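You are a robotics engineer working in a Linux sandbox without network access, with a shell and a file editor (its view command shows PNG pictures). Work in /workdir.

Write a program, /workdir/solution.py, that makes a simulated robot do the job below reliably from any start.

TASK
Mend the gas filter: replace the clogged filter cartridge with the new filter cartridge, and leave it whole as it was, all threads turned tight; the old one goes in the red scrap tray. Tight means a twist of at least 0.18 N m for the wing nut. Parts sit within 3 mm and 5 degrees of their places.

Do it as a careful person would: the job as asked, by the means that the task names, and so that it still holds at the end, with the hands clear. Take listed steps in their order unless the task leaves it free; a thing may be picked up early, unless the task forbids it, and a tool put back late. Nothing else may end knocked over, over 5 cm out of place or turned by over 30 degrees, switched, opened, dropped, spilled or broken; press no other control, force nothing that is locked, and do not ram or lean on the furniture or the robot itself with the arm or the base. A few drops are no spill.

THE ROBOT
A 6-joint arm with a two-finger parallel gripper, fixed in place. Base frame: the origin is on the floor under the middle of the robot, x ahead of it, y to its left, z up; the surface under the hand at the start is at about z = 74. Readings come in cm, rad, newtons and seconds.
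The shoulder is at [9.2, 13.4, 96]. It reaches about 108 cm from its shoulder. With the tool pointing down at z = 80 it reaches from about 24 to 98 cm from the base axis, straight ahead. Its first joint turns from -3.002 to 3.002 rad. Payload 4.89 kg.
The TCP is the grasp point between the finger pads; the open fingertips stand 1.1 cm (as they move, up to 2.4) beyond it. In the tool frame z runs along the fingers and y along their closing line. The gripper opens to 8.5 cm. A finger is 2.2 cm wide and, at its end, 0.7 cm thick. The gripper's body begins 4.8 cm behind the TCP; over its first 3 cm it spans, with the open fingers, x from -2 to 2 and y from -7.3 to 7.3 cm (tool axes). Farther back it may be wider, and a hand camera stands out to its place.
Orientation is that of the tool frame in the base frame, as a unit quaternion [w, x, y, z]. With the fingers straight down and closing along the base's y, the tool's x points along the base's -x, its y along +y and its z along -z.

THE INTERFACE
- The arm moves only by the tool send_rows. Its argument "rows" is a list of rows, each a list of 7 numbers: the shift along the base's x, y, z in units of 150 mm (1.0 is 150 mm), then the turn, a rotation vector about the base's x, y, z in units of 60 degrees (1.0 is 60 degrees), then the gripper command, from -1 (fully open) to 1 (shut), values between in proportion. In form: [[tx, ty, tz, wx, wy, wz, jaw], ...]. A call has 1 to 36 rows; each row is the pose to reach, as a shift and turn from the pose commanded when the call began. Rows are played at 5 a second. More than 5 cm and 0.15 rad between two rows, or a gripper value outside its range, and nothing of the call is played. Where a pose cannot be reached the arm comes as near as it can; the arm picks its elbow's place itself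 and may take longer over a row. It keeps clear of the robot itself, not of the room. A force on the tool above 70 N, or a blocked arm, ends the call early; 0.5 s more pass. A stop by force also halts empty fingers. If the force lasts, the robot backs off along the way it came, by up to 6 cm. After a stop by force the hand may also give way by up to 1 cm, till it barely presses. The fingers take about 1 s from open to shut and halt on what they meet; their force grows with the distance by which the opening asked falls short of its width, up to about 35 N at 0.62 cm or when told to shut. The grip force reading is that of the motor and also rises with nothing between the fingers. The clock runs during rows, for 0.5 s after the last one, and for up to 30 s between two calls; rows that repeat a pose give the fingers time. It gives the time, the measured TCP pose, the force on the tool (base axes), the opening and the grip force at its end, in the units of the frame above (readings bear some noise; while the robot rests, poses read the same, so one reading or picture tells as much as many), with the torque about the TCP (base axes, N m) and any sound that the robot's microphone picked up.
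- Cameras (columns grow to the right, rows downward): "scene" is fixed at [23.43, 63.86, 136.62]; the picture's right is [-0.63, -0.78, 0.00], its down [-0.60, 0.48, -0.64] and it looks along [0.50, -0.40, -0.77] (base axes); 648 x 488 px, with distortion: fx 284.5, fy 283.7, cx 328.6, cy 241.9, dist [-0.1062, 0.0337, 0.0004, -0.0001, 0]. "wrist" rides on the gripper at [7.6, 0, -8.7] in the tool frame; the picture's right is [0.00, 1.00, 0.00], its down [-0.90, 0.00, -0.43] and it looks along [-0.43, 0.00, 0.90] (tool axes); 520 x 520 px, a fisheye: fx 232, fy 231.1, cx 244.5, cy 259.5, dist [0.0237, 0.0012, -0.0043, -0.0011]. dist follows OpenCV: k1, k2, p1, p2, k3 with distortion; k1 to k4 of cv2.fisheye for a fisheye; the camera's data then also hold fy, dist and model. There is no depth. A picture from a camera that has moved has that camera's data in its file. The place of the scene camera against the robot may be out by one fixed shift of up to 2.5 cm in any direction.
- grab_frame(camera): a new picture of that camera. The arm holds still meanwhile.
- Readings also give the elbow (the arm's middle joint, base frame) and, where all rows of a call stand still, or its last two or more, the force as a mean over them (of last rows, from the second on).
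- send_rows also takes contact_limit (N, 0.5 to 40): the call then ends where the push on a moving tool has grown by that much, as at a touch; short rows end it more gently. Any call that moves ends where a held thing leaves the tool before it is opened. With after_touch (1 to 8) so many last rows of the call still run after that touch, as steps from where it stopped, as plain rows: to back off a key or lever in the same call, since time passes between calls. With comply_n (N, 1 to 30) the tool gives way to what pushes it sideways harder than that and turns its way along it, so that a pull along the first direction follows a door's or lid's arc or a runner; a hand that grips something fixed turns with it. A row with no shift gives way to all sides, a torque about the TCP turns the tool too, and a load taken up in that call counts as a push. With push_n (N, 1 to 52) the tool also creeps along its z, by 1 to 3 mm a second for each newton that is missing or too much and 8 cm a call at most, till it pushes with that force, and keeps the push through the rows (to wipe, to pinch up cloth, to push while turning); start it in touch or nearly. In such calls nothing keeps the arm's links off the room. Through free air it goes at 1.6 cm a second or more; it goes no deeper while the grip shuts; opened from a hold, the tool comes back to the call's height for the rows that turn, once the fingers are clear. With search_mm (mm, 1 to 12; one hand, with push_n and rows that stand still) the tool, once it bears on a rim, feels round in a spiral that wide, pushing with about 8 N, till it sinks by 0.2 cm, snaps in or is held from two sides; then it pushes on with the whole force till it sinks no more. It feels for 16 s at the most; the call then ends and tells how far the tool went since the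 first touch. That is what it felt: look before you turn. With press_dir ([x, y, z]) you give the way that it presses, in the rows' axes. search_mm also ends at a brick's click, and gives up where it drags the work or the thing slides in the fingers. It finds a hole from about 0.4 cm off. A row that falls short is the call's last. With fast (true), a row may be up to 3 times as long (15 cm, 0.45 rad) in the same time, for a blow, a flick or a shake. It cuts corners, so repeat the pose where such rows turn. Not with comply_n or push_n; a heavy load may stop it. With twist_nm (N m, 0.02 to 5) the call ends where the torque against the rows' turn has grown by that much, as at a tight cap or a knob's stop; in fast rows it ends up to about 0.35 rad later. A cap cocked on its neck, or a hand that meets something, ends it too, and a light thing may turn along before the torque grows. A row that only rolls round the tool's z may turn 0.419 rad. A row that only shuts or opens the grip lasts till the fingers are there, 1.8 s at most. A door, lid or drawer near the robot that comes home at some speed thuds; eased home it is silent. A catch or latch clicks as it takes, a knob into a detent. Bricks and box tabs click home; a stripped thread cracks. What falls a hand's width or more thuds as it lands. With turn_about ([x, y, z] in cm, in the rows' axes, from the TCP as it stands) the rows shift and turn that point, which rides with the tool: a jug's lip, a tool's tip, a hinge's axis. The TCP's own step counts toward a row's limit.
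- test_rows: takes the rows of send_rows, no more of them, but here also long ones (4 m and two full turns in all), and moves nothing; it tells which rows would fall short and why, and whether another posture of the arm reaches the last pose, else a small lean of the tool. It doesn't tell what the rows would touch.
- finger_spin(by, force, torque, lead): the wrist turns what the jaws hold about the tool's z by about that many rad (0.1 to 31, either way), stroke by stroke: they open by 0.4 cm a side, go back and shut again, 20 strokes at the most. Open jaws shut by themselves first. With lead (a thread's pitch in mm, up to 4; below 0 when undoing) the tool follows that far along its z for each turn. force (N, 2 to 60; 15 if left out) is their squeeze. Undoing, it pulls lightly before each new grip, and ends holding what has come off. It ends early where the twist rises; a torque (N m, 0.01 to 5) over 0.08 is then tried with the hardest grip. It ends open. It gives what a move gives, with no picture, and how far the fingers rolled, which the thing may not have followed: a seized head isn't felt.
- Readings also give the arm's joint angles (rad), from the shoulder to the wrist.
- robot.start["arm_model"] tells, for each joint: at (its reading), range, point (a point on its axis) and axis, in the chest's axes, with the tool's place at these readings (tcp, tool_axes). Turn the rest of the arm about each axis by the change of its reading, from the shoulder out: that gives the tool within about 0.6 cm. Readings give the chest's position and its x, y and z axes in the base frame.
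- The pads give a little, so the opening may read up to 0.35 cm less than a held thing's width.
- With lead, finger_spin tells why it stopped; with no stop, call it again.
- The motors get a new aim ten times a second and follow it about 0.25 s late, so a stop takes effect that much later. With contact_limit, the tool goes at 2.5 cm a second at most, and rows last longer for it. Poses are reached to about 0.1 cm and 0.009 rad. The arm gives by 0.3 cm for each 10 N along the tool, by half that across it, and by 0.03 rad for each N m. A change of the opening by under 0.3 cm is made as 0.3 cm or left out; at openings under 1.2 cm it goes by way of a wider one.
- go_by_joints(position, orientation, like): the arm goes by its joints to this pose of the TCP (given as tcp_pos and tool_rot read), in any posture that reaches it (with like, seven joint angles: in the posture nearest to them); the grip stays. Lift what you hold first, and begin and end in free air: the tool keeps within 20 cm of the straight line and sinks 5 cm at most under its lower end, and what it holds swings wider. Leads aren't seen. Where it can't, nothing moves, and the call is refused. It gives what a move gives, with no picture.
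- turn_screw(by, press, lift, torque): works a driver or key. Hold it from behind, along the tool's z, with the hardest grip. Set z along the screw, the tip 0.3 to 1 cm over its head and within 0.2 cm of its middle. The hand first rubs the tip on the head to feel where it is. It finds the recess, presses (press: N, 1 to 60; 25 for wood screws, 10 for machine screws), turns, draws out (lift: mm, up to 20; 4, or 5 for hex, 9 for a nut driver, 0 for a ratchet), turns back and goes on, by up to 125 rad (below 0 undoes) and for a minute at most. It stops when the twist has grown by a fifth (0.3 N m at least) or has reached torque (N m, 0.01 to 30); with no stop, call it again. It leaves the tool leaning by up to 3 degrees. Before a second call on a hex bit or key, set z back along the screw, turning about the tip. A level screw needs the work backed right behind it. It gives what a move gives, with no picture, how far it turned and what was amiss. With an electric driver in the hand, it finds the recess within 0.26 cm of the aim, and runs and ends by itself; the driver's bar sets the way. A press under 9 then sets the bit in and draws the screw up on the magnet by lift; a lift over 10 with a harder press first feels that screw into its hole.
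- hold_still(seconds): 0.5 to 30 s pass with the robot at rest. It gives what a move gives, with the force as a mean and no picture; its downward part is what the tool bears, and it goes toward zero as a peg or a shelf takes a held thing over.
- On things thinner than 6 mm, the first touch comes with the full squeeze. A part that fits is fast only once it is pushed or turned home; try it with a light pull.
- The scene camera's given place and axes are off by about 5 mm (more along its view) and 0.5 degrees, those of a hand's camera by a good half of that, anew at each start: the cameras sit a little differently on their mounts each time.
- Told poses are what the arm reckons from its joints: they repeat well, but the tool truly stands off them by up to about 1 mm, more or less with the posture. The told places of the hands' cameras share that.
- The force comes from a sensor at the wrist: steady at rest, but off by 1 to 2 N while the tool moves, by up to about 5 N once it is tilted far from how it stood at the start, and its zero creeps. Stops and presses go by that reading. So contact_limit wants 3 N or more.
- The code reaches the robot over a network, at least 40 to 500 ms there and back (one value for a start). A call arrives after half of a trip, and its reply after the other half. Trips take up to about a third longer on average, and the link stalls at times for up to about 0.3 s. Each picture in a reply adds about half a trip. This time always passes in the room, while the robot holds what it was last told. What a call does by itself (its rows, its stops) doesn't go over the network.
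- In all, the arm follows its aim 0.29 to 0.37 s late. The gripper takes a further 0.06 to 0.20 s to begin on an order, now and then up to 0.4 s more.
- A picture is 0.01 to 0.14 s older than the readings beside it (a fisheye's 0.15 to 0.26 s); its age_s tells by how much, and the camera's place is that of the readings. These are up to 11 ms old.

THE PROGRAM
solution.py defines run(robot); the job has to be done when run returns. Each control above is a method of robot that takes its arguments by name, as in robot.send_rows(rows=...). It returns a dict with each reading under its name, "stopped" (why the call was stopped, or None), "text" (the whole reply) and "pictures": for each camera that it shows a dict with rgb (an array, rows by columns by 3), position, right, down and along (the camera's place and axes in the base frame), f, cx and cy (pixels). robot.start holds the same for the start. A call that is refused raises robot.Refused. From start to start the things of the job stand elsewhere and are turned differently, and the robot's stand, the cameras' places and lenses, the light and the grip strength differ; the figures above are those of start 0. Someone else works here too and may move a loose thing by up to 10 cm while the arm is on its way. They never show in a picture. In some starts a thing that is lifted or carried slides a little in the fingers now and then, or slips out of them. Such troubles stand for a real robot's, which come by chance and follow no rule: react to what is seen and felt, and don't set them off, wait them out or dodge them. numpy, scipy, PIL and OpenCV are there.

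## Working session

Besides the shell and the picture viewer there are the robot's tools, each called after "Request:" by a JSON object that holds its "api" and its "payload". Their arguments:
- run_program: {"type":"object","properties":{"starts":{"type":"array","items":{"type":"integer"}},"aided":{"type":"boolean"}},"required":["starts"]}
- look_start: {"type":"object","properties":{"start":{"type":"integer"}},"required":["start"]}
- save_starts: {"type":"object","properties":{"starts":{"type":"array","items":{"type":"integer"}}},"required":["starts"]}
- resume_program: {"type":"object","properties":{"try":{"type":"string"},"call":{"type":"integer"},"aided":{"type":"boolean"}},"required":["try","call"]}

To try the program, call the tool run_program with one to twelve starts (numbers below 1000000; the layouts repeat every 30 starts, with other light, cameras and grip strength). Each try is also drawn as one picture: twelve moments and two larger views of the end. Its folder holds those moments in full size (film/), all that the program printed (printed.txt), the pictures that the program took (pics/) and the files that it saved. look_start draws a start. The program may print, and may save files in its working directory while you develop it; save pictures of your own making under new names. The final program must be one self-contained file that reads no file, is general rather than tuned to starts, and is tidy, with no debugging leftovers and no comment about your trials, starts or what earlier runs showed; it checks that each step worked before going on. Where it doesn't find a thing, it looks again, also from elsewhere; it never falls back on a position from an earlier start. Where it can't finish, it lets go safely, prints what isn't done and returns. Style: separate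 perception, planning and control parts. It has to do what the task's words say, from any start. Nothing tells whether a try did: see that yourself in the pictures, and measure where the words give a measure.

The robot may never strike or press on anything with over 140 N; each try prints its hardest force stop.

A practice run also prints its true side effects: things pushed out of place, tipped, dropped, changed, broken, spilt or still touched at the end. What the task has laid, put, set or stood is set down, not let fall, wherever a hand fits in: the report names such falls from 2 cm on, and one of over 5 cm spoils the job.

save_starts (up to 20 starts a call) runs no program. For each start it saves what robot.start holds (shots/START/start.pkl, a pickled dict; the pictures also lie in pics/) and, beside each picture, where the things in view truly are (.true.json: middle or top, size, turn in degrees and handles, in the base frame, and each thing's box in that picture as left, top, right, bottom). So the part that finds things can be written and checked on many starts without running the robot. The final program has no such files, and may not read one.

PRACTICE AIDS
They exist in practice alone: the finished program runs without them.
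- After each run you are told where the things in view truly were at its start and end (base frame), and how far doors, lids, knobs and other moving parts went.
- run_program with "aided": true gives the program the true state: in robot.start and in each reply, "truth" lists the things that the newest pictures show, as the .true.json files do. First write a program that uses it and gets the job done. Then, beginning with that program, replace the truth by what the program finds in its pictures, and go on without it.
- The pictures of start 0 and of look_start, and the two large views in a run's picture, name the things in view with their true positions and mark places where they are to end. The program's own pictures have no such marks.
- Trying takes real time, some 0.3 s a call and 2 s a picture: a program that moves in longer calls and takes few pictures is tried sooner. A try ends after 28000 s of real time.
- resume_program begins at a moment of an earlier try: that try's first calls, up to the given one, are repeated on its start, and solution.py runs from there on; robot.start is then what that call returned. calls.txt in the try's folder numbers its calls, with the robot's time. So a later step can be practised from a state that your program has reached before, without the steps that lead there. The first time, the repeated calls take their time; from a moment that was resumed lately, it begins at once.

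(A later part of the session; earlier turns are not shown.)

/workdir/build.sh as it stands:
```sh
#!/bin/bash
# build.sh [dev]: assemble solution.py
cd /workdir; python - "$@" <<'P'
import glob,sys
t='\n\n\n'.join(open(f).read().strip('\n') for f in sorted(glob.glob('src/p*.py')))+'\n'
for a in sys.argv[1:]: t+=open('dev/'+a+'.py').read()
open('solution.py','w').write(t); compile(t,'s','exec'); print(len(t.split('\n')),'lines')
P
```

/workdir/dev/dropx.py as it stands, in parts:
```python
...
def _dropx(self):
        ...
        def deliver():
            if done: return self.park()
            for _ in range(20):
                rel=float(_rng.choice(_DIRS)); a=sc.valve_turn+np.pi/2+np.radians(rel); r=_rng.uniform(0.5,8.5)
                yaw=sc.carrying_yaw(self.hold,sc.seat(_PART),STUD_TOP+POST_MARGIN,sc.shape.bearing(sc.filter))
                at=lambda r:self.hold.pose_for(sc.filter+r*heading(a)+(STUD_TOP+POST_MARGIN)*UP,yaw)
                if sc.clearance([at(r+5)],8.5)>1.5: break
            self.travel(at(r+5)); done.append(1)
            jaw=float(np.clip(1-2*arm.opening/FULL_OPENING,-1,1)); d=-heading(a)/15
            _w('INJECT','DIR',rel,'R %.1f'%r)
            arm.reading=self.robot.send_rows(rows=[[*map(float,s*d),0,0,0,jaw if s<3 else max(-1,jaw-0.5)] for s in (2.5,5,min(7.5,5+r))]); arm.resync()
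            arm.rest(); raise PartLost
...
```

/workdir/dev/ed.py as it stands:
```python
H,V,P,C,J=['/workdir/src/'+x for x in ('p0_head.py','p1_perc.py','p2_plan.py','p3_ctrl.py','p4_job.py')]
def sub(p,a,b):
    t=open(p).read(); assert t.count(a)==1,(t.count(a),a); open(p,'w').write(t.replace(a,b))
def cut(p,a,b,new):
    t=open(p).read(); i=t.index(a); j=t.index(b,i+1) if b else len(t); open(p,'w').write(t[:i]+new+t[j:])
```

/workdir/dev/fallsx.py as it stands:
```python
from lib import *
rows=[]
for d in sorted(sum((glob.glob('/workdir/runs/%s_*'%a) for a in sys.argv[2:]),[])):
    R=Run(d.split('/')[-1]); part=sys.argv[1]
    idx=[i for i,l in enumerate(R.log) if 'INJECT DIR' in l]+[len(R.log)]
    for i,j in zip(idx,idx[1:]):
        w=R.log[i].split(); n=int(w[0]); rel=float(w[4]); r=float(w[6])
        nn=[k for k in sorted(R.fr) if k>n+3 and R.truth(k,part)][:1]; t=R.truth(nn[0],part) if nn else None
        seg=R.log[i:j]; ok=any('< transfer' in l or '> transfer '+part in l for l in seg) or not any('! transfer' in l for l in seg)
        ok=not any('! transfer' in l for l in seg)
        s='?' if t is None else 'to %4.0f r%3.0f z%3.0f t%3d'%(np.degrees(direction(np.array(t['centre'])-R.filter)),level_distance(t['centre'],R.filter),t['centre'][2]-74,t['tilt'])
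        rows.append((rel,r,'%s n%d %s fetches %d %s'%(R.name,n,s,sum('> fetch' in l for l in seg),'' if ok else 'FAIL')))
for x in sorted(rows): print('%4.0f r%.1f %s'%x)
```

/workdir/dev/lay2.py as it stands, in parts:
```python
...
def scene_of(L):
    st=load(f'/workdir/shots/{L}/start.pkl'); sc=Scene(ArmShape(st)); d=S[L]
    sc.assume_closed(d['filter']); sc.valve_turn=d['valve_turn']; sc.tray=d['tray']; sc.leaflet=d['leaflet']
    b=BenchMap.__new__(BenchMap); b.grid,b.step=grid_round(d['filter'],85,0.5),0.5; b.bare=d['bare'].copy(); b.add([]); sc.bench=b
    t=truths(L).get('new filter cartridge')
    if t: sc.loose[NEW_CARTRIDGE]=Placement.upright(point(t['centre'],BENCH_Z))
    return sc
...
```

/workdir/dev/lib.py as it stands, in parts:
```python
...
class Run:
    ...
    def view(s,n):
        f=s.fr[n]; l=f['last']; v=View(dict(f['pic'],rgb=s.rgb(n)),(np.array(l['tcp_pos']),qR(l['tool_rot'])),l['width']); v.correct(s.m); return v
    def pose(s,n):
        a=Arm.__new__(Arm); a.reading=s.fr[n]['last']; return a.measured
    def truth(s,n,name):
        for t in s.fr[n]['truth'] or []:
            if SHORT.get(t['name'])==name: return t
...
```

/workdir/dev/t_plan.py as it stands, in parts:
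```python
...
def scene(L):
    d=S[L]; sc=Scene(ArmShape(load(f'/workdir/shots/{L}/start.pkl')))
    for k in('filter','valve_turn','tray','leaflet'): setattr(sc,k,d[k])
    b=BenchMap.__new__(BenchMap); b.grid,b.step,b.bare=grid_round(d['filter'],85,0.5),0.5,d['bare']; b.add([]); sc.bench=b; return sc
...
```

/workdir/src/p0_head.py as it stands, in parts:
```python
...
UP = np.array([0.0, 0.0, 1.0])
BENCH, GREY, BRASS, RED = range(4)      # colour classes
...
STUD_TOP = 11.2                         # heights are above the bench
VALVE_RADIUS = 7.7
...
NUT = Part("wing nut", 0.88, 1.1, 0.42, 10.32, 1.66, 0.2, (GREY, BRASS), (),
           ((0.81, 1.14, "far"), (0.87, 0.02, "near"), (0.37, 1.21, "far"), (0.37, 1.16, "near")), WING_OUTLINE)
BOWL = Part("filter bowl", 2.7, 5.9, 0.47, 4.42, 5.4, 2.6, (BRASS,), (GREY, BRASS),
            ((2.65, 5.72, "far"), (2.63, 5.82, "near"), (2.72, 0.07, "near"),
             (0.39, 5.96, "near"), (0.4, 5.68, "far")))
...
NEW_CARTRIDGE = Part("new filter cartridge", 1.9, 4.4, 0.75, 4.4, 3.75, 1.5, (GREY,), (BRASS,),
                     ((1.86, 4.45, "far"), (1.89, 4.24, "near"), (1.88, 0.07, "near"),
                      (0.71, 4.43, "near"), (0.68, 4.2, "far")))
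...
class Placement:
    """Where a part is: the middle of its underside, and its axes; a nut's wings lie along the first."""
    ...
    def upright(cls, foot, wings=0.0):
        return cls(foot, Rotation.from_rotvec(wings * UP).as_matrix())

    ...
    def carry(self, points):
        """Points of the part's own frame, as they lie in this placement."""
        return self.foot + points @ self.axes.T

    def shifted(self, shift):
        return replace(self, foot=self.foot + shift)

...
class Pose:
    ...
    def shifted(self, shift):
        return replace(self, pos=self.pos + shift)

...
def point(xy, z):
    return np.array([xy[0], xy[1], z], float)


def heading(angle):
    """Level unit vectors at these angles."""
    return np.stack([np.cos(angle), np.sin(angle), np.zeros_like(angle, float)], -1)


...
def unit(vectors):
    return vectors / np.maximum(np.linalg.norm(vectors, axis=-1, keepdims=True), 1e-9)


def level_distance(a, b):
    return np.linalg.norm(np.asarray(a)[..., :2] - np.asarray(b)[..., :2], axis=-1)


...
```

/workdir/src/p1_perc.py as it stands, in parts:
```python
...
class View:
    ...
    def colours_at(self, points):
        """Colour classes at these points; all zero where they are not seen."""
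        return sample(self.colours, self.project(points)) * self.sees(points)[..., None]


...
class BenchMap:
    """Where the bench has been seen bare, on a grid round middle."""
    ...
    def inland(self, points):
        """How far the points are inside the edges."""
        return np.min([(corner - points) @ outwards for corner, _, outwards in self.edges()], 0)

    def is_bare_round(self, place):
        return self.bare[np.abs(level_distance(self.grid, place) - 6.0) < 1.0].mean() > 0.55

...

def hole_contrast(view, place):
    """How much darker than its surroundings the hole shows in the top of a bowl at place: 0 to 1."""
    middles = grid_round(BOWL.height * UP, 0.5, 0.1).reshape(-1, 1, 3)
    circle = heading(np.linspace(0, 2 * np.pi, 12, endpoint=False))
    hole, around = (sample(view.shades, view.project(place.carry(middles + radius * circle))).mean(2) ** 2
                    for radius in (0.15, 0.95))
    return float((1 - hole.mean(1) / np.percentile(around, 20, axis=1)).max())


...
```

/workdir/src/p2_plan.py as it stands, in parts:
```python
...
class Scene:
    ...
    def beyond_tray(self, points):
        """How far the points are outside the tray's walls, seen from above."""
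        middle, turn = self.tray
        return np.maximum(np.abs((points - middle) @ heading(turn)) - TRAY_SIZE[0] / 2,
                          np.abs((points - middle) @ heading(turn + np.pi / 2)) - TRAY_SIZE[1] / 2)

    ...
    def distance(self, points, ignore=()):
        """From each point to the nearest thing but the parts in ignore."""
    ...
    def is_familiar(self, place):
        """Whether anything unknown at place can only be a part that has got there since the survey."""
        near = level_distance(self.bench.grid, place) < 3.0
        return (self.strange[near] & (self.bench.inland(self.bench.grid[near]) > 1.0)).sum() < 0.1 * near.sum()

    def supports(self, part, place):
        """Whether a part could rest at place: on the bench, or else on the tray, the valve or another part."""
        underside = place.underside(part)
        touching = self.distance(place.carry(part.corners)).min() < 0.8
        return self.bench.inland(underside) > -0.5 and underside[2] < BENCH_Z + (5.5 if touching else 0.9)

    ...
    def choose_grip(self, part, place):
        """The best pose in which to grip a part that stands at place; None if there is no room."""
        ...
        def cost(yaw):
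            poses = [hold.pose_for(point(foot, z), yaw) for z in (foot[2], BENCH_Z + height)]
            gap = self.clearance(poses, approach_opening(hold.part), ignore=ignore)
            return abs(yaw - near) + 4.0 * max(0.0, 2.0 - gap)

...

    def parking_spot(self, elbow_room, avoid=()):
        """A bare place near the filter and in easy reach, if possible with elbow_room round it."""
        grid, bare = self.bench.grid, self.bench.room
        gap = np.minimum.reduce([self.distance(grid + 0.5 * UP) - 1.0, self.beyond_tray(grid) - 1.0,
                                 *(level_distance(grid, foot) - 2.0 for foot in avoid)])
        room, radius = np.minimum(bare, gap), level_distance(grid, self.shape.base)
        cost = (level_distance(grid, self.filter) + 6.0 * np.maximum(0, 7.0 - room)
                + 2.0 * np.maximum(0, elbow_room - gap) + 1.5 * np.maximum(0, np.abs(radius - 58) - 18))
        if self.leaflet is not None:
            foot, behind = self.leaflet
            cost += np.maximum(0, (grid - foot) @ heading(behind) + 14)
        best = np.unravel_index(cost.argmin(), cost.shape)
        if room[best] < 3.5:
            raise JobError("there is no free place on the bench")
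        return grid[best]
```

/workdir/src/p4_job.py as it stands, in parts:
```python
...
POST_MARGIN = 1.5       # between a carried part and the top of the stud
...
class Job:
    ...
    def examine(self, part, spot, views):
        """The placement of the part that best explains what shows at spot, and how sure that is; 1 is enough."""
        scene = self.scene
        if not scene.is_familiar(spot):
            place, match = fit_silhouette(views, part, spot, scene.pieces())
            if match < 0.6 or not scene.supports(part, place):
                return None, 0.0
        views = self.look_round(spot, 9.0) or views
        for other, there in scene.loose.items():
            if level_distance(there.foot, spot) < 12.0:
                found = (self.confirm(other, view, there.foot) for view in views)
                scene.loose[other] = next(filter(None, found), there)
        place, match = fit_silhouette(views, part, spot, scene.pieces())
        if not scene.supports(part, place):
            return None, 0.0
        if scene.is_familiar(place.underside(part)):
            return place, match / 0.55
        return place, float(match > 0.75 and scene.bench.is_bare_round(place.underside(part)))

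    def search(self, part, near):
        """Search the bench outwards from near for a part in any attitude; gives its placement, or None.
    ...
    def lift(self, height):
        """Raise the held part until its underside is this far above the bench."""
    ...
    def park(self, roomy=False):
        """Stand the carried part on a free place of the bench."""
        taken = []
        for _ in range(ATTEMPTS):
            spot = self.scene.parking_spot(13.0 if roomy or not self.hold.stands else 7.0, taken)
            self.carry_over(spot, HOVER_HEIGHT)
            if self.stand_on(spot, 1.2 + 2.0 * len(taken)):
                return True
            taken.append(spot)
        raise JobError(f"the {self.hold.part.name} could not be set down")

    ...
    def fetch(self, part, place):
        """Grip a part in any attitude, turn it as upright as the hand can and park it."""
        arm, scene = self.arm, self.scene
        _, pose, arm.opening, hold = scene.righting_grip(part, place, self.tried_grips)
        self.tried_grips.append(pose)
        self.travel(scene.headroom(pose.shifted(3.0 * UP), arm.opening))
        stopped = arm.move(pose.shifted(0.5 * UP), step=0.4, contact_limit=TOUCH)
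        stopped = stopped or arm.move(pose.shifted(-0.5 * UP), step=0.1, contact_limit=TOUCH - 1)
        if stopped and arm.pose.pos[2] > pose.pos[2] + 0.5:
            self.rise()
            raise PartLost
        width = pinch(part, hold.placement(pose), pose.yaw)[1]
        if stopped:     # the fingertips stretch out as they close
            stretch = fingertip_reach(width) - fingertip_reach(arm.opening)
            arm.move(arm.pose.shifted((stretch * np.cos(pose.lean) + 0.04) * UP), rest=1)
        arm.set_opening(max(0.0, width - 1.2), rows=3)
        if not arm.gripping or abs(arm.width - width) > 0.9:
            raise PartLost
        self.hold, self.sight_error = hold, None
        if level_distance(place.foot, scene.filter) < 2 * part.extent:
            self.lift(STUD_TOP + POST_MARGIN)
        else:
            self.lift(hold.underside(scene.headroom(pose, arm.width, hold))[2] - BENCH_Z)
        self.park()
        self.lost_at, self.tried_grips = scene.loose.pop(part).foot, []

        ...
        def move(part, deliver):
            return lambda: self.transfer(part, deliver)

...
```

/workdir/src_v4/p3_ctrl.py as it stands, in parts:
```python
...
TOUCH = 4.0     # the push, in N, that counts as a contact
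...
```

```bash
cd /workdir; sed -n '/^class TopView/,/^def likely_spots/p' src/p1_perc.py
```

```text
class TopView:
    """A picture redrawn on a level plane: 1 where a thing shows, -1 on bench or tray, else 0.

    The known pieces are left out, but for a flat brass top, against which grey things show.
    """

    def __init__(self, view, middle, reach, step, known=(), brass_top=None):
        self.eye, self.step = view.eye, step
        self.grid = grid_round(middle, reach, step)
        colours = view.colours_at(self.grid)
        evidence = colours @ [-1.0, 1.0, 1.0, -1.0] * (1 - self.grown(self.silhouette(known), 0.25))
        if brass_top is not None:
            higher = [piece for piece in known if piece[:, 2].max() > brass_top[:, 2].max() + 0.1]
            higher = [np.maximum(piece, [-np.inf, -np.inf, brass_top[0, 2]]) for piece in higher]
            covered = self.grown(self.silhouette(higher) | (1 - self.silhouette([brass_top])), 0.1)
            evidence += colours @ [0.0, 1.0, -1.0, 0.0] * (1 - covered)
        self.evidence = evidence.astype(np.float32)

    def silhouette(self, pieces):
        mask, origin = np.zeros(self.grid.shape[:2], np.uint8), self.grid[0, 0]
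        for corners in pieces:
            rays = corners - self.eye
            flat = self.eye + rays * (origin[2] - self.eye[2]) / np.minimum(rays[:, 2:], -1.0)
            cells = 16 * (flat - origin)[:, 1::-1] / self.step
            cv2.fillConvexPoly(mask, cv2.convexHull(cells.astype(np.int32)), 1, shift=4)
        return mask

    def disc(self, radius):
        size = 2 * int(round(radius / self.step)) + 1
        return cv2.getStructuringElement(cv2.MORPH_ELLIPSE, (size, size))

    def grown(self, mask, margin):
        return cv2.dilate(mask, self.disc(margin))

    def gain(self, pieces):
        """The area that speaks for these pieces, less that which speaks against them."""
        return float(self.evidence[self.silhouette(pieces) > 0].sum()) * self.step ** 2

    def within(self, radius):
        """Round each point, the area where a thing shows and the area where anything does."""
        kernel = self.disc(radius).astype(np.float32) * self.step ** 2
        return np.array([cv2.filter2D(layer, -1, kernel, borderType=cv2.BORDER_CONSTANT)
                         for layer in (np.maximum(self.evidence, 0), np.abs(self.evidence))])


def find_valve_turn(views, foot):
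    """The direction from the filter's axis to the valve's coil."""
    tops = [TopView(view, foot, 12, 0.2) for view in views]
    return max(np.radians(np.arange(0, 360, 2.0)),
               key=lambda turn: sum(top.gain(valve_pieces(foot, turn)) for top in tops))


def likely_spots(views, part, middle, reach, known, brass_top=None, count=3):
```

```bash
cd /workdir; sed -n '/^class View/,/^def grid_round/p' src/p1_perc.py | head -90; cat > dev/t30.py <<'E'
from lib import *
T,F=[],[]
for d in sorted(glob.glob('/workdir/runs/04[0134]_*')+glob.glob('/workdir/runs/03[589]_*')):
    R=Run(d.split('/')[-1]); last=None; cnt=0
    for l in R.log:
        m=re.search(r'= fit_silhouette \((\S+)\) bowl -> \(Pl\(\[(\S+) (\S+) (\S+)\] w(\S+?)(?: t(\S+) h(\S+))?\),(\S+)\)',l)
        if m: last=m
        if '< examine (Pl' in l and last and float(re.search(r',(\S+)\)$',l.strip())[1])>0.45:
            ns=[int(v[1:]) for v in last[1].split(',')]; foot=np.array([float(last[i]) for i in (2,3,4)]); t,h=np.radians([float(last[6] or 0),float(last[7] or 0)])
            pl=Placement(foot,Rotation.from_euler('ZY',[h,t]).as_matrix()); mid=pl.carry(BOWL.middle)
            tr=[R.truth(n,'bowl') for n in ns if R.truth(n,'bowl')]; true=bool(tr) and np.linalg.norm(np.array(tr[-1]['centre'])-mid)<3
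            if not true:
                cnt+=1
                if cnt>12: continue
            pts=mid+0.6*(pl.carry(BOWL.corners)-mid)
            sh=[R.view(n).colours_at(pts)[...,BRASS].mean() for n in ns]
            (T if true else F).append((round(float(max(sh)),2),round(float(np.mean(sh)),2),float(last[8]),R.name,ns[0],mid.round().tolist()))
print(len(T),len(F)); [print('T',x) for x in sorted(T)[:8]]; [print('F',x) for x in sorted(F)[-16:]]
E
dev/py dev/t30.py
```

```text
class View:
    """One picture and the geometry of its camera."""

    def __init__(self, picture, tool=None, opening=None):
        """tool is (position, axes) for the camera that rides on the gripper."""
        self.picture, self.tool, self.opening = picture, tool, opening
        self.eye = np.array(picture["position"])
        self.axes = np.array([picture["right"], picture["down"], picture["along"]]).T
        rgb = picture["rgb"].astype(np.float32)
        self.colours = classify_colours(rgb)
        level = np.median(rgb[rgb.max(2) > 8])
        self.shades = np.sqrt(cv2.GaussianBlur(rgb, (0, 0), 0.8) / level)

    def correct(self, mount_error):
        """Apply a shift of the camera on its mount, given in its own axes."""
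        self.eye = self.picture["position"] + self.axes @ mount_error

    def project(self, points):
        pic = self.picture
        x, y, z = np.moveaxis((points - self.eye) @ self.axes, -1, 0)
        k = np.pad(np.asarray(pic.get("dist", ()), float), (0, 5))
        if pic.get("model") == "fisheye":
            r = np.maximum(np.hypot(x, y), 1e-9)
            t = np.arctan2(r, z)
            scale = t * np.polyval([k[3], k[2], k[1], k[0], 1.0], t * t) / r
            u, v = x * scale, y * scale
        else:
            x, y = x / np.maximum(z, 1e-3), y / np.maximum(z, 1e-3)
            r2 = x * x + y * y
            scale = np.polyval([k[4], k[1], k[0], 1.0], np.minimum(r2, 4.0))
            u = x * scale + 2 * k[2] * x * y + k[3] * (r2 + 2 * x * x)
            v = y * scale + 2 * k[3] * x * y + k[2] * (r2 + 2 * y * y)
        return np.stack([pic["cx"] + pic["f"] * u, pic["cy"] + pic.get("fy", pic["f"]) * v], -1) - 0.5

    def sees(self, points):
        """Which points lie in the picture and are not behind the gripper."""
        pixels = self.project(points)
        size = np.array(self.colours.shape[1::-1])
        seen = ((pixels > 2) & (pixels < size - 3)).all(-1)
        seen &= unit(points - self.eye) @ self.axes[:, 2] > 0.5
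        if self.tool is None:
            return seen
        position, axes = self.tool
        eye, ray = (self.eye - position) @ axes, (points - self.eye) @ axes
        enters, leaves = ((x - eye[0]) / np.minimum(ray[..., 0], -1e-6) for x in (1.25, -1.25))
        passes_tips = (fingertip_reach(self.opening) + 0.3 - eye[2]) / np.maximum(ray[..., 2], 1e-6)
        share = np.minimum(np.minimum(leaves, passes_tips), 1.0)
        finger = (share > enters) & (np.abs(eye[1] + share * ray[..., 1]) > self.opening / 2 - 0.15)
        palm = (enters < 1) & (eye[2] + enters * ray[..., 2] < -3.0)
        return seen & ~finger & ~palm

    def colours_at(self, points):
        """Colour classes at these points; all zero where they are not seen."""
        return sample(self.colours, self.project(points)) * self.sees(points)[..., None]


# ---- Coarse search by colour ---------------------------------------------------------

def grid_round(middle, reach, step):
278 121
T (0.53, 0.22, 0.65, '044_start360', 356, [54.0, 93.0, 77.0])
T (0.68, 0.47, 0.98, '044_start360', 672, [54.0, 93.0, 77.0])
T (0.75, 0.66, 0.99, '041_start26', 503, [44.0, 38.0, 77.0])
T (0.75, 0.66, 0.99, '041_start26', 503, [44.0, 38.0, 77.0])
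T (0.76, 0.71, 0.99, '040_start21', 160, [54.0, 55.0, 77.0])
T (0.78, 0.71, 0.98, '038_start5', 214, [53.0, 54.0, 77.0])
T (0.78, 0.71, 0.98, '038_start5', 214, [53.0, 54.0, 77.0])
T (0.79, 0.71, 0.98, '044_start377', 247, [52.0, 61.0, 77.0])
F (0.38, 0.13, 0.52, '044_start366', 654, [48.0, 29.0, 79.0])
F (0.39, 0.15, 0.31, '044_start383', 771, [58.0, 35.0, 77.0])
F (0.39, 0.16, 0.39, '044_start367', 643, [53.0, 33.0, 78.0])
F (0.39, 0.23, 0.77, '044_start383', 1064, [96.0, -11.0, 77.0])
F (0.39, 0.29, 0.29, '043_start1022', 295, [56.0, 26.0, 77.0])
F (0.4, 0.13, 0.51, '044_start377', 819, [53.0, 19.0, 81.0])
F (0.4, 0.15, 0.44, '044_start383', 1107, [59.0, 36.0, 79.0])
F (0.4, 0.19, 0.45, '044_start376', 280, [63.0, 18.0, 77.0])
F (0.41, 0.14, 0.48, '044_start360', 433, [57.0, 30.0, 81.0])
F (0.41, 0.16, 0.32, '044_start383', 1046, [59.0, 38.0, 77.0])
F (0.42, 0.17, 0.38, '044_start383', 906, [58.0, 35.0, 78.0])
F (0.42, 0.17, 0.41, '044_start383', 1022, [59.0, 36.0, 78.0])
F (0.44, 0.17, 0.3, '044_start383', 702, [59.0, 36.0, 77.0])
F (0.45, 0.15, 0.47, '044_start383', 801, [58.0, 35.0, 81.0])
F (0.92, 0.88, 0.98, '044_start380', 695, [49.0, 56.0, 77.0])
F (0.94, 0.44, 0.36, '040_start14', 415, [59.0, 51.0, 80.0])
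```

```bash
cd /workdir; cat > /tmp/e.py <<'E'
from ed import *
sub(V,"< 1.0].mean() > 0.55","< 1.0].mean() > 0.85")
sub(V,'''def hole_contrast(''','''def brass_share(views, part, place):
    """The largest share of a part at place that any of the views shows brass-coloured."""
    points = place.carry(part.middle + 0.6 * (part.corners - part.middle))
    return max(view.colours_at(points)[..., BRASS].mean() for view in views)


def hole_contrast(''')
sub(J,'''        if not scene.supports(part, place):
            return None, 0.0
        if scene.is_familiar(place''','''        if not scene.supports(part, place) or (part is BOWL and brass_share(views, part, place) < 0.5):
            return None, 0.0
        if scene.is_familiar(place''')
sub(J,'''        if level_distance(place.foot, scene.filter) < 2 * part.extent:
            self.lift(STUD_TOP + POST_MARGIN)
        else:
            self.lift(''','''        outwards = point(place.carry(part.middle) - scene.filter, 0.0)
        if np.linalg.norm(outwards) < 2 * part.extent:
            self.lift(STUD_TOP + POST_MARGIN)
        else:
            if part is BOWL and np.linalg.norm(outwards) < VALVE_RADIUS + part.extent:      # it may hook on the coil
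                arm.move(arm.pose.shifted(1.6 * unit(outwards) + 0.2 * UP), step=0.2, contact_limit=2 * TOUCH)
            self.lift(''')
sub(J,"self.scene.parking_spot(13.0 if roomy","self.scene.parking_spot(self.hold.part, 13.0 if roomy")
sub(P,'''    def parking_spot(self, elbow_room, avoid=()):
        """A bare place near the filter and in easy reach, if possible with elbow_room round it."""
''','''    def parking_spot(self, part, elbow_room, avoid=()):
        """A bare place near the filter and in easy reach, if possible with elbow_room round it.

        A part that can roll is kept on the side of the filter that has most bench behind it.
        """
''')
sub(P,'''        best = np.unravel_index(cost.argmin(), cost.shape)
''','''        if not part.wings:
            beyond = self.filter + 45.0 * unit(grid - self.filter)
            cost += 0.5 * np.maximum(0, level_distance(beyond, self.shape.base) - 75)
            cost -= 0.4 * np.minimum(self.bench.inland(beyond), 20)
        best = np.unravel_index(cost.argmin(), cost.shape)
''')
E
PYTHONPATH=dev python /tmp/e.py; awk 'length>120' src/*.py; dev/py dev/lay2.py
```

```text
(no output)
```

View /tmp/a.png

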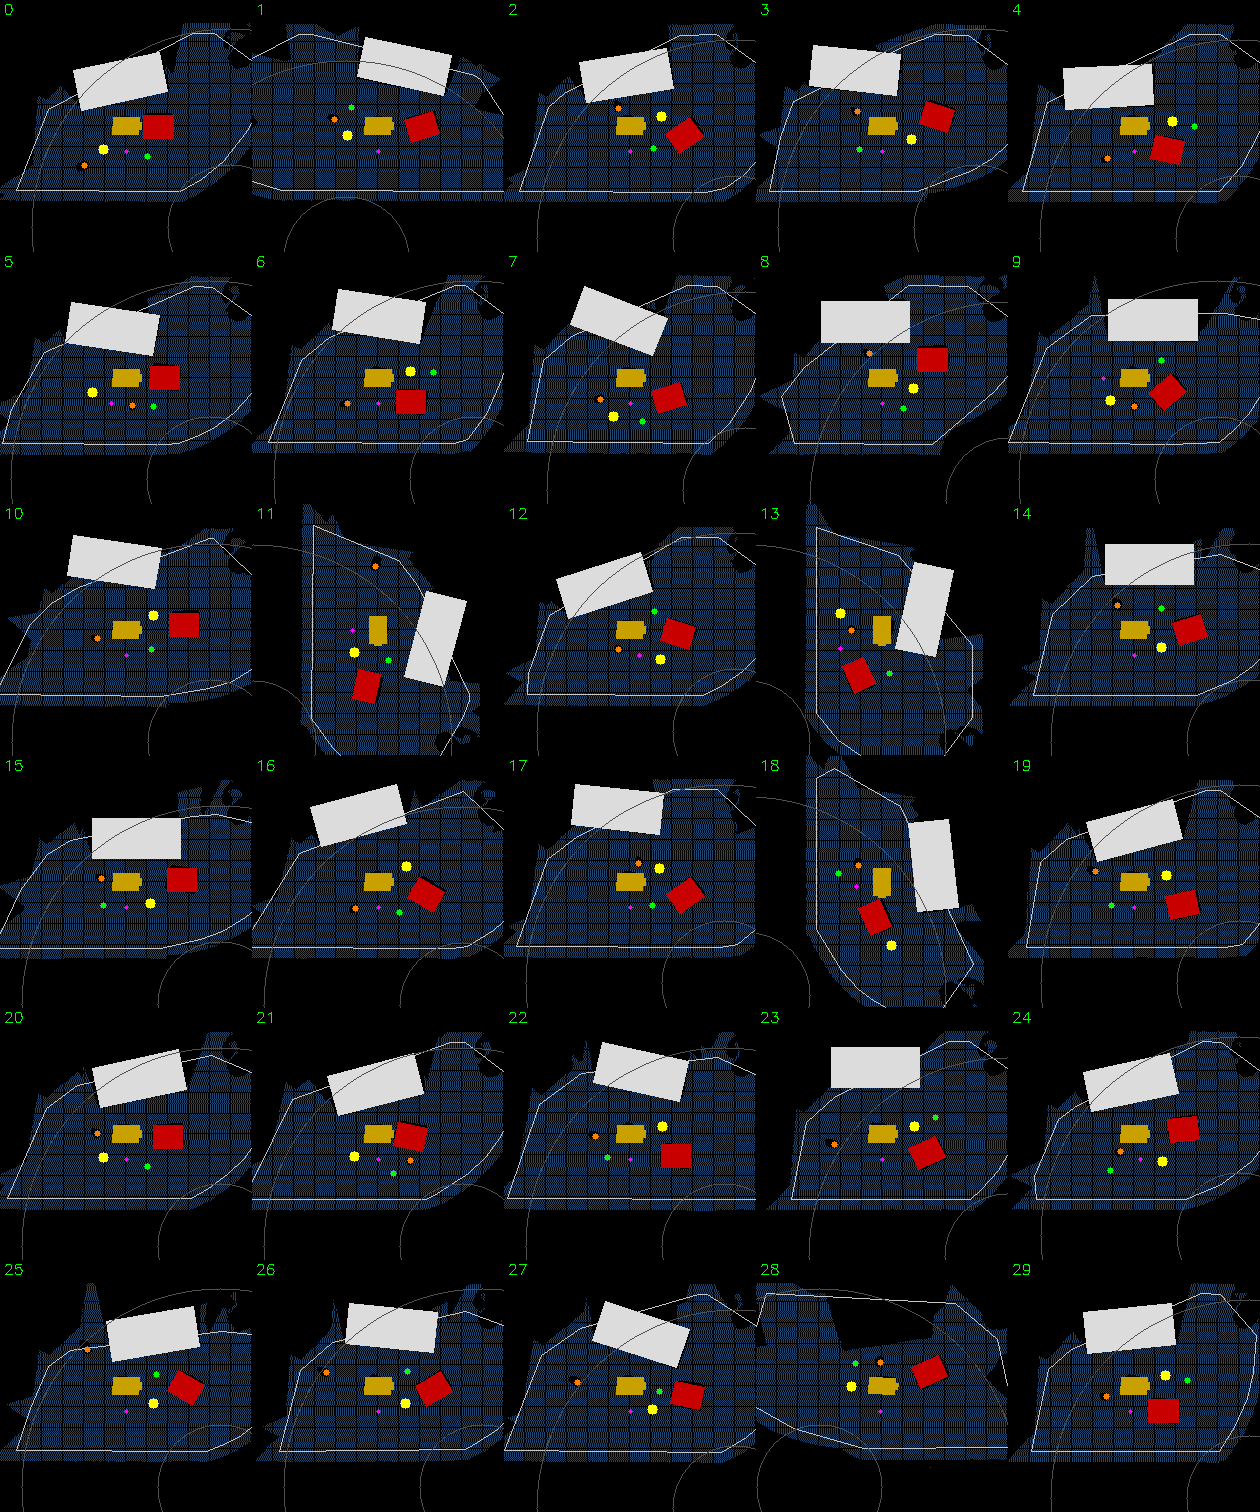

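```bash
cd /workdir; cat > dev/t31.py <<'E'
from lay2 import *
for inset in (2.0,3.0,4.0,5.0):
    BenchMap.INSET=inset; rng=np.random.default_rng(1); bad=[]; n=0; lean=0
    for L in range(30):
        sc=scene_of(L); sc.stack={}; base=sc.loose.get(NEW_CARTRIDGE)
        if base is None: continue
        for k in range(7):
            f=base.foot+(10*heading(k*np.pi/3) if k else 0); sc.loose={}
            if sc.distance(f+UP)<3.5 or sc.beyond_tray(f)<3: continue
            pl=Placement.upright(f); sc.loose={NEW_CARTRIDGE:pl}; p=sc.choose_grip(NEW_CARTRIDGE,pl); n+=1
            if p is None: bad.append((L,k))
            else: lean+=abs(p.lean)>0.01
    print(inset,n,'none',bad,'lean',lean)
E
dev/py dev/t31.py; cat dev/t_leaf.py | head -20
```

```text
2.0 159 none [(11, 5), (11, 6), (23, 1), (25, 6), (27, 1)] lean 36
3.0 159 none [(11, 5), (11, 6), (23, 1), (25, 6), (27, 1)] lean 36
4.0 159 none [(11, 5), (11, 6), (23, 1), (25, 6), (27, 1)] lean 36
5.0 159 none [(11, 5), (11, 6), (23, 1), (25, 6), (27, 1)] lean 36
from lib import *
seen=set()
for d in sorted(glob.glob('/workdir/runs/0[23]*')):
    if not os.path.exists(d+'/frames.pkl'): continue
    n=d.split('/')[-1]; s=int(n.split('start')[1])
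    if s in seen or n[:3] in('020','021'): continue
    seen.add(s)
    R=Run(n); txt='\n'.join(R.log); lf=re.findall(r'= find_leaflet \((.*?)\) -> (\S.*) \d+\.\ds',txt)
    if not lf: continue
    l=[float(x) for x in re.findall(r'-?\d+\.\d+',lf[0][1])]
    t=next((t for f in R.fr.values() for t in f['truth'] or [] if t['name']=='filter leaflet'),None)
    if t is None or not l: print(n,l,t); continue
    b=np.radians(t['yaw']+90); foot=np.array(t['centre'])-19.3/2*heading(b); e=np.array(l[:3])-foot
    print(n,s%30,t['centre'][:2],t['yaw'],'err along %.1f side %.1f ang %.0f'%(e@heading(b),e@heading(b+np.pi/2),np.degrees(wrap(l[3]-b))), '<<<' if abs(e@heading(b))>2 or abs(np.degrees(wrap(l[3]-b)))>6 or abs(e@heading(b+np.pi/2))>2.5 else '')
```

```bash
cd /workdir; cat > dev/cfgx.py <<'E'

_PART=NUT; _UPTO=3; _COUNT=6; _DIRS=[180,180,180,135,90,-135,-90]
E
sed -i 's/r=_rng.uniform(0.5,8.5)/r=_rng.uniform(0.5,8.5 if _PART is BOWL else 6.5)/' dev/dropx.py; ./build.sh logger cfgx dropx
```

```text
2202 lines
```

Request:
{"api": "run_program", "payload": {"starts": [388,361,363,365,371,373,375,378,381,385], "aided": true}}

```text
start 388: the program ran to its end; ended at 1019 s after 544 calls; force stops 0; side effects: none; picture: runs/045_start388/film.png
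truly, at the start (base frame, cm): new filter cartridge middle [65.8, -29.0, 76.2], turned -141.0 degrees; filter bowl middle [54.5, -30.0, 81.3], turned -90.0 degrees; wing nut middle [54.5, -30.0, 85.4], turned -90.0 degrees; scrap top [60.6, -52.3, 74.4], turned -65.0 degrees; red scrap tray middle [60.6, -52.3, 75.5], turned -65.0 degrees
truly, at the end (base frame, cm): new filter cartridge middle [65.8, -29.0, 76.2], turned -141.0 degrees; filter bowl middle [54.5, -29.9, 81.4], turned -90.0 degrees; wing nut middle [42.3, -29.8, 75.1], turned 177.0 degrees; scrap top [60.6, -52.3, 74.4], turned -65.0 degrees; red scrap tray middle [60.6, -52.3, 75.5], turned -65.0 degrees; filter leaflet middle [83.8, -31.2, 87.3], turned -82.0 degrees
The filter is mended.

start 361: the program ran to its end; ended at 3027 s after 1278 calls; force stops 0; side effects: none; picture: runs/045_start361/film.png
truly, at the start (base frame, cm): new filter cartridge middle [72.6, 5.9, 76.2], turned -1.0 degrees; filter bowl middle [69.5, -15.0, 81.3], turned -90.0 degrees; wing nut middle [69.5, -15.0, 85.4], turned -90.0 degrees; scrap top [69.0, -35.6, 74.4], turned -73.0 degrees
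truly, at the end (base frame, cm): filter bowl middle [69.5, -15.0, 81.4], turned -90.0 degrees; wing nut middle [66.9, -12.6, 79.4], turned -124.0 degrees; scrap top [68.8, -36.1, 74.4], turned -74.0 degrees
Stopped: the wing nut was not found. Not done: drops.

start 363: the program ran to its end; ended at 1086 s after 586 calls; force stops 0; side effects: none; picture: runs/045_start363/film.png
truly, at the start (base frame, cm): new filter cartridge middle [61.2, 56.8, 76.2], turned 87.0 degrees; filter bowl middle [54.5, 45.0, 81.3], turned -90.0 degrees; wing nut middle [54.5, 45.0, 85.4], turned -90.0 degrees; scrap top [58.8, 18.6, 74.4], turned -107.0 degrees; red scrap tray middle [58.8, 18.6, 75.5], turned -107.0 degrees; ear defenders middle [90.0, -7.0, 78.1], turned -60.0 degrees
truly, at the end (base frame, cm): new filter cartridge middle [61.2, 56.8, 76.2], turned 87.0 degrees; filter bowl middle [54.5, 45.0, 81.4], turned -90.0 degrees; wing nut middle [42.4, 45.1, 75.1], turned -108.0 degrees; scrap top [58.8, 18.6, 74.4], turned -107.0 degrees; red scrap tray middle [58.8, 18.6, 75.5], turned -107.0 degrees; filter leaflet middle [80.5, 57.2, 87.3], turned -96.0 degrees
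The filter is mended.

start 365: the program ran to its end; ended at 4949 s after 2103 calls; force stops 0; side effects: none; picture: runs/045_start365/film.png
truly, at the start (base frame, cm): new filter cartridge middle [41.3, 36.8, 76.2], turned 64.0 degrees; filter bowl middle [54.5, 40.0, 81.3], turned -90.0 degrees; wing nut middle [54.5, 40.0, 85.4], turned -90.0 degrees; scrap top [54.6, 21.6, 74.4], turned -99.0 degrees
truly, at the end (base frame, cm): new filter cartridge middle [41.3, 36.8, 76.2], turned 64.0 degrees; filter bowl middle [54.5, 40.0, 81.4], turned -90.0 degrees; wing nut middle [57.3, 17.3, 75.3], turned 56.0 degrees; scrap top [54.3, 22.2, 74.4], turned -100.0 degrees; red scrap tray middle [54.3, 22.2, 75.5], turned -100.0 degrees; filter leaflet middle [78.2, 45.7, 87.3], turned -101.0 degrees
Stopped: the wing nut could not be put in its place. Not done: drops.

start 371: the program ran to its end; ended at 1263 s after 608 calls; force stops 0; side effects: none; picture: runs/045_start371/film.png
truly, at the start (base frame, cm): new filter cartridge middle [90.4, -58.1, 76.2], turned 53.0 degrees; filter bowl middle [60.0, -59.5, 81.3], turned -180.0 degrees; wing nut middle [60.0, -59.5, 85.4], turned -180.0 degrees; scrap top [33.3, -54.5, 74.4], turned 165.0 degrees
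truly, at the end (base frame, cm): new filter cartridge middle [90.4, -58.1, 76.2], turned 53.0 degrees; filter bowl middle [60.0, -59.5, 81.4], turned -180.0 degrees; wing nut middle [59.9, -47.2, 75.1], turned -74.0 degrees; scrap top [33.5, -54.6, 74.4], turned 165.0 degrees; red scrap tray middle [33.5, -54.6, 75.5], turned 165.0 degrees; filter leaflet middle [55.9, -86.9, 87.3], turned 163.0 degrees
The filter is mended.

start 373: the program ran to its end; ended at 1577 s after 688 calls; force stops 0; side effects: none; picture: runs/045_start373/film.png
truly, at the start (base frame, cm): new filter cartridge middle [59.7, -50.0, 76.2], turned 160.0 degrees; filter bowl middle [60.0, -64.5, 81.3], turned -180.0 degrees; wing nut middle [60.0, -64.5, 85.4], turned -180.0 degrees; scrap top [38.2, -53.3, 74.4], turned -158.0 degrees
truly, at the end (base frame, cm): new filter cartridge middle [67.5, -45.0, 76.2], turned 156.0 degrees; filter bowl middle [60.0, -64.5, 81.4], turned -180.0 degrees; wing nut middle [60.1, -52.4, 75.1], turned -64.0 degrees; scrap top [38.2, -53.3, 74.4], turned -158.0 degrees; red scrap tray middle [38.2, -53.3, 75.5], turned -158.0 degrees; filter leaflet middle [71.6, -85.5, 87.3], turned 168.0 degrees
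The filter is mended.

start 375: the program ran to its end; ended at 2222 s after 1112 calls; force stops 0; side effects: none; picture: runs/045_start375/film.png
truly, at the start (base frame, cm): new filter cartridge middle [66.2, 56.5, 76.2], turned 108.0 degrees; filter bowl middle [64.5, 45.0, 81.3], turned -90.0 degrees; wing nut middle [64.5, 45.0, 85.4], turned -90.0 degrees; scrap top [65.4, 18.5, 74.4], turned -100.0 degrees; red scrap tray middle [65.4, 18.5, 75.5], turned -100.0 degrees
truly, at the end (base frame, cm): new filter cartridge middle [54.4, 33.7, 76.2], turned 113.0 degrees; filter bowl middle [64.5, 45.0, 81.4], turned -90.0 degrees; wing nut middle [52.5, 45.2, 75.1], turned 5.0 degrees; red scrap tray middle [65.4, 18.5, 75.5], turned -100.0 degrees; filter leaflet middle [85.5, 39.6, 87.3], turned -91.0 degrees
The filter is mended.

start 378: the program ran to its end; ended at 2963 s after 1402 calls; force stops 0; side effects: none; picture: runs/045_start378/film.png
truly, at the start (base frame, cm): new filter cartridge middle [67.9, -53.1, 76.2], turned 136.0 degrees; filter bowl middle [60.0, -64.5, 81.3], turned -180.0 degrees; wing nut middle [60.0, -64.5, 85.4], turned -180.0 degrees; scrap top [42.9, -61.2, 74.4], turned -157.0 degrees
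truly, at the end (base frame, cm): new filter cartridge middle [55.7, -52.3, 76.2], turned 136.0 degrees; filter bowl middle [60.0, -64.5, 81.4], turned -175.0 degrees; wing nut middle [62.6, -56.4, 75.1], turned -172.0 degrees; scrap top [43.1, -60.8, 74.4], turned -157.0 degrees; red scrap tray middle [43.1, -60.8, 75.5], turned -157.0 degrees; filter leaflet middle [66.9, -89.5, 87.3], turned -172.0 degrees
Stopped: the wing nut could not be put in its place. Not done: drops.

start 381: the program ran to its end; ended at 1419 s after 672 calls; force stops 0; side effects: none; picture: runs/045_start381/film.png
truly, at the start (base frame, cm): new filter cartridge middle [46.9, 24.8, 76.2], turned -11.0 degrees; filter bowl middle [59.5, 40.0, 81.3], turned -90.0 degrees; wing nut middle [59.5, 40.0, 85.4], turned -90.0 degrees; scrap top [58.3, 24.6, 74.4], turned -102.0 degrees
truly, at the end (base frame, cm): new filter cartridge middle [48.9, 50.9, 76.2], turned -5.0 degrees; filter bowl middle [59.5, 40.0, 81.4], turned -90.0 degrees; wing nut middle [47.4, 40.3, 75.1], turned 162.0 degrees; scrap top [58.3, 24.6, 74.4], turned -102.0 degrees; red scrap tray middle [58.3, 24.6, 75.5], turned -102.0 degrees; filter leaflet middle [83.0, 40.9, 87.3], turned -75.0 degrees
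The filter is mended.

start 385: the program ran to its end; ended at 1154 s after 565 calls; force stops 0; side effects: none; picture: runs/045_start385/film.png
truly, at the start (base frame, cm): new filter cartridge middle [71.7, 63.1, 76.2], turned -56.0 degrees; filter bowl middle [54.5, 45.0, 81.3], turned -90.0 degrees; wing nut middle [54.5, 45.0, 85.4], turned -90.0 degrees; scrap top [53.3, 16.8, 74.4], turned -120.0 degrees; red scrap tray middle [53.3, 16.8, 75.5], turned -120.0 degrees
truly, at the end (base frame, cm): new filter cartridge middle [71.7, 63.1, 76.2], turned -56.0 degrees; filter bowl middle [54.5, 45.0, 81.4], turned -90.0 degrees; wing nut middle [42.2, 45.3, 75.1], turned 64.0 degrees; scrap top [53.3, 16.8, 74.4], turned -120.0 degrees; red scrap tray middle [53.3, 16.8, 75.5], turned -120.0 degrees; filter leaflet middle [79.1, 32.2, 87.3], turned -81.0 degrees
The filter is mended.
```

```bash
cd /workdir; dev/py dev/fallsx.py nut 045 | awk '{print}' | cut -c1-90; grep -h "= find_leaflet" runs/045_start388/log.txt | cut -c1-120
```

```text
-135 r1.4 045_start381 n578 to -138 r 20 z  1 t119 fetches 1 
-135 r1.5 045_start388 n329 to -110 r 11 z  1 t119 fetches 1 
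-135 r6.3 045_start373 n287 to  111 r 15 z  1 t119 fetches 1 
 -90 r0.6 045_start378 n552 to  171 r 18 z  1 t 90 fetches 1 
 -90 r2.2 045_start388 n126 to  -83 r 13 z  1 t  0 fetches 1 
 -90 r3.0 045_start375 n623 to  -40 r  9 z  1 t180 fetches 4 
 -90 r3.5 045_start373 n624 to  148 r  9 z  1 t  0 fetches 1 
 -90 r4.0 045_start375 n125 to -128 r 10 z  1 t119 fetches 5 
 -90 r6.0 045_start371 n303 to  166 r 17 z  1 t119 fetches 5 
 -90 r6.3 045_start365 n479 to  -81 r 19 z  1 t119 fetches 31 FAIL
  90 r1.0 045_start373 n362 to   -5 r 13 z  1 t119 fetches 1 
  90 r1.3 045_start371 n468 to    7 r  9 z  1 t119 fetches 1 
  90 r2.0 045_start388 n404 to   99 r 14 z  1 t 90 fetches 1 
  90 r2.3 045_start385 n208 to  134 r 18 z  1 t 90 fetches 1 
  90 r3.8 045_start375 n1012 to   90 r  8 z  1 t119 fetches 1 
  90 r4.5 045_start385 n372 to   66 r 16 z  1 t 90 fetches 1 
  90 r4.5 045_start388 n276 to   76 r 23 z  1 t  0 fetches 0 
 135 r1.1 045_start381 n503 to  130 r 19 z  1 t 90 fetches 1 
 135 r1.3 045_start371 n201 to   27 r 20 z  1 t  0 fetches 0 
 135 r1.3 045_start378 n297 to   59 r 10 z  1 t119 fetches 4 
 135 r1.4 045_start361 n151 to  149 r 17 z  1 t  0 fetches 0 
 135 r2.3 045_start365 n225 to  152 r 10 z  1 t119 fetches 2 
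 135 r2.4 045_start361 n326 to  138 r  3 z  5 t 83 fetches 6 FAIL
 135 r2.6 045_start365 n125 to  132 r  9 z  1 t119 fetches 2 
 135 r3.7 045_start378 n710 to   27 r 14 z  1 t  0 fetches 0 
 135 r4.9 045_start381 n224 to  164 r  9 z  1 t119 fetches 3 
 135 r5.3 045_start363 n272 to  144 r 13 z  1 t119 fetches 1 
 135 r5.7 045_start375 n935 to -172 r 19 z  1 t  0 fetches 0 
 135 r5.7 045_start378 n761 to   47 r 12 z  1 t119 fetches 4 
 135 r5.8 045_start373 n212 to   95 r 12 z  1 t119 fetches 1 
 180 r0.6 045_start375 n317 to  153 r 17 z  1 t 90 fetches 1 
 180 r1.0 045_start385 n132 to -169 r 20 z  1 t119 fetches 1 
 180 r1.1 045_start371 n543 to   91 r 17 z  1 t119 fetches 1 
 180 r1.1 045_start388 n479 to -172 r 19 z  1 t119 fetches 1 
 180 r1.4 045_start373 n433 to   50 r  8 z  1 t 90 fetches 6 
 180 r1.9 045_start373 n132 to   99 r 12 z  1 t  0 fetches 0 
 180 r2.1 045_start361 n202 to  157 r  7 z  1 t119 fetches 2 
 180 r2.2 045_start365 n400 to  157 r 14 z  1 t119 fetches 1 
 180 r2.2 045_start378 n961 to   73 r  8 z  1 t  0 fetches 0 FAIL
 180 r2.6 045_start375 n393 to  159 r  5 z  1 t 90 fetches 7 
 180 r2.6 045_start378 n474 to   76 r 11 z  1 t  0 fetches 0 
 180 r2.6 045_start381 n351 to  175 r 12 z  1 t119 fetches 2 
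 180 r2.7 045_start363 n201 to  159 r 11 z  1 t 90 fetches 1 
 180 r3.2 045_start388 n201 to -166 r  8 z  1 t119 fetches 1 
 180 r3.8 045_start363 n125 to -173 r 15 z  1 t119 fetches 1 
 180 r3.9 045_start381 n125 to -179 r  5 z  1 t  0 fetches 2 
 180 r4.3 045_start363 n347 to  180 r  5 z  1 t  0 fetches 3 
 180 r4.7 045_start385 n448 to -169 r 10 z  1 t  0 fetches 0 
 180 r4.8 045_start371 n125 to   91 r  6 z  1 t  0 fetches 1 
 180 r4.9 045_start363 n470 to  180 r  5 z  1 t  0 fetches 1 
 180 r5.4 045_start385 n500 to -180 r  5 z  1 t  0 fetches 1 
 180 r5.5 045_start381 n452 to -179 r  7 z  1 t  0 fetches 0 
 180 r5.5 045_start385 n296 to  178 r  6 z  1 t  0 fetches 1 
 180 r5.6 045_start371 n252 to   91 r  8 z  1 t  0 fetches 0 
 180 r6.0 045_start365 n325 to  179 r  7 z  1 t  0 fetches 1 
 180 r6.2 045_start363 n546 to -179 r  8 z  1 t  0 fetches 0 
   7   9.8   = find_leaflet (V3,V5,V7) -> ([74.35 -33.25 74.00],0.16) 0.7s
```

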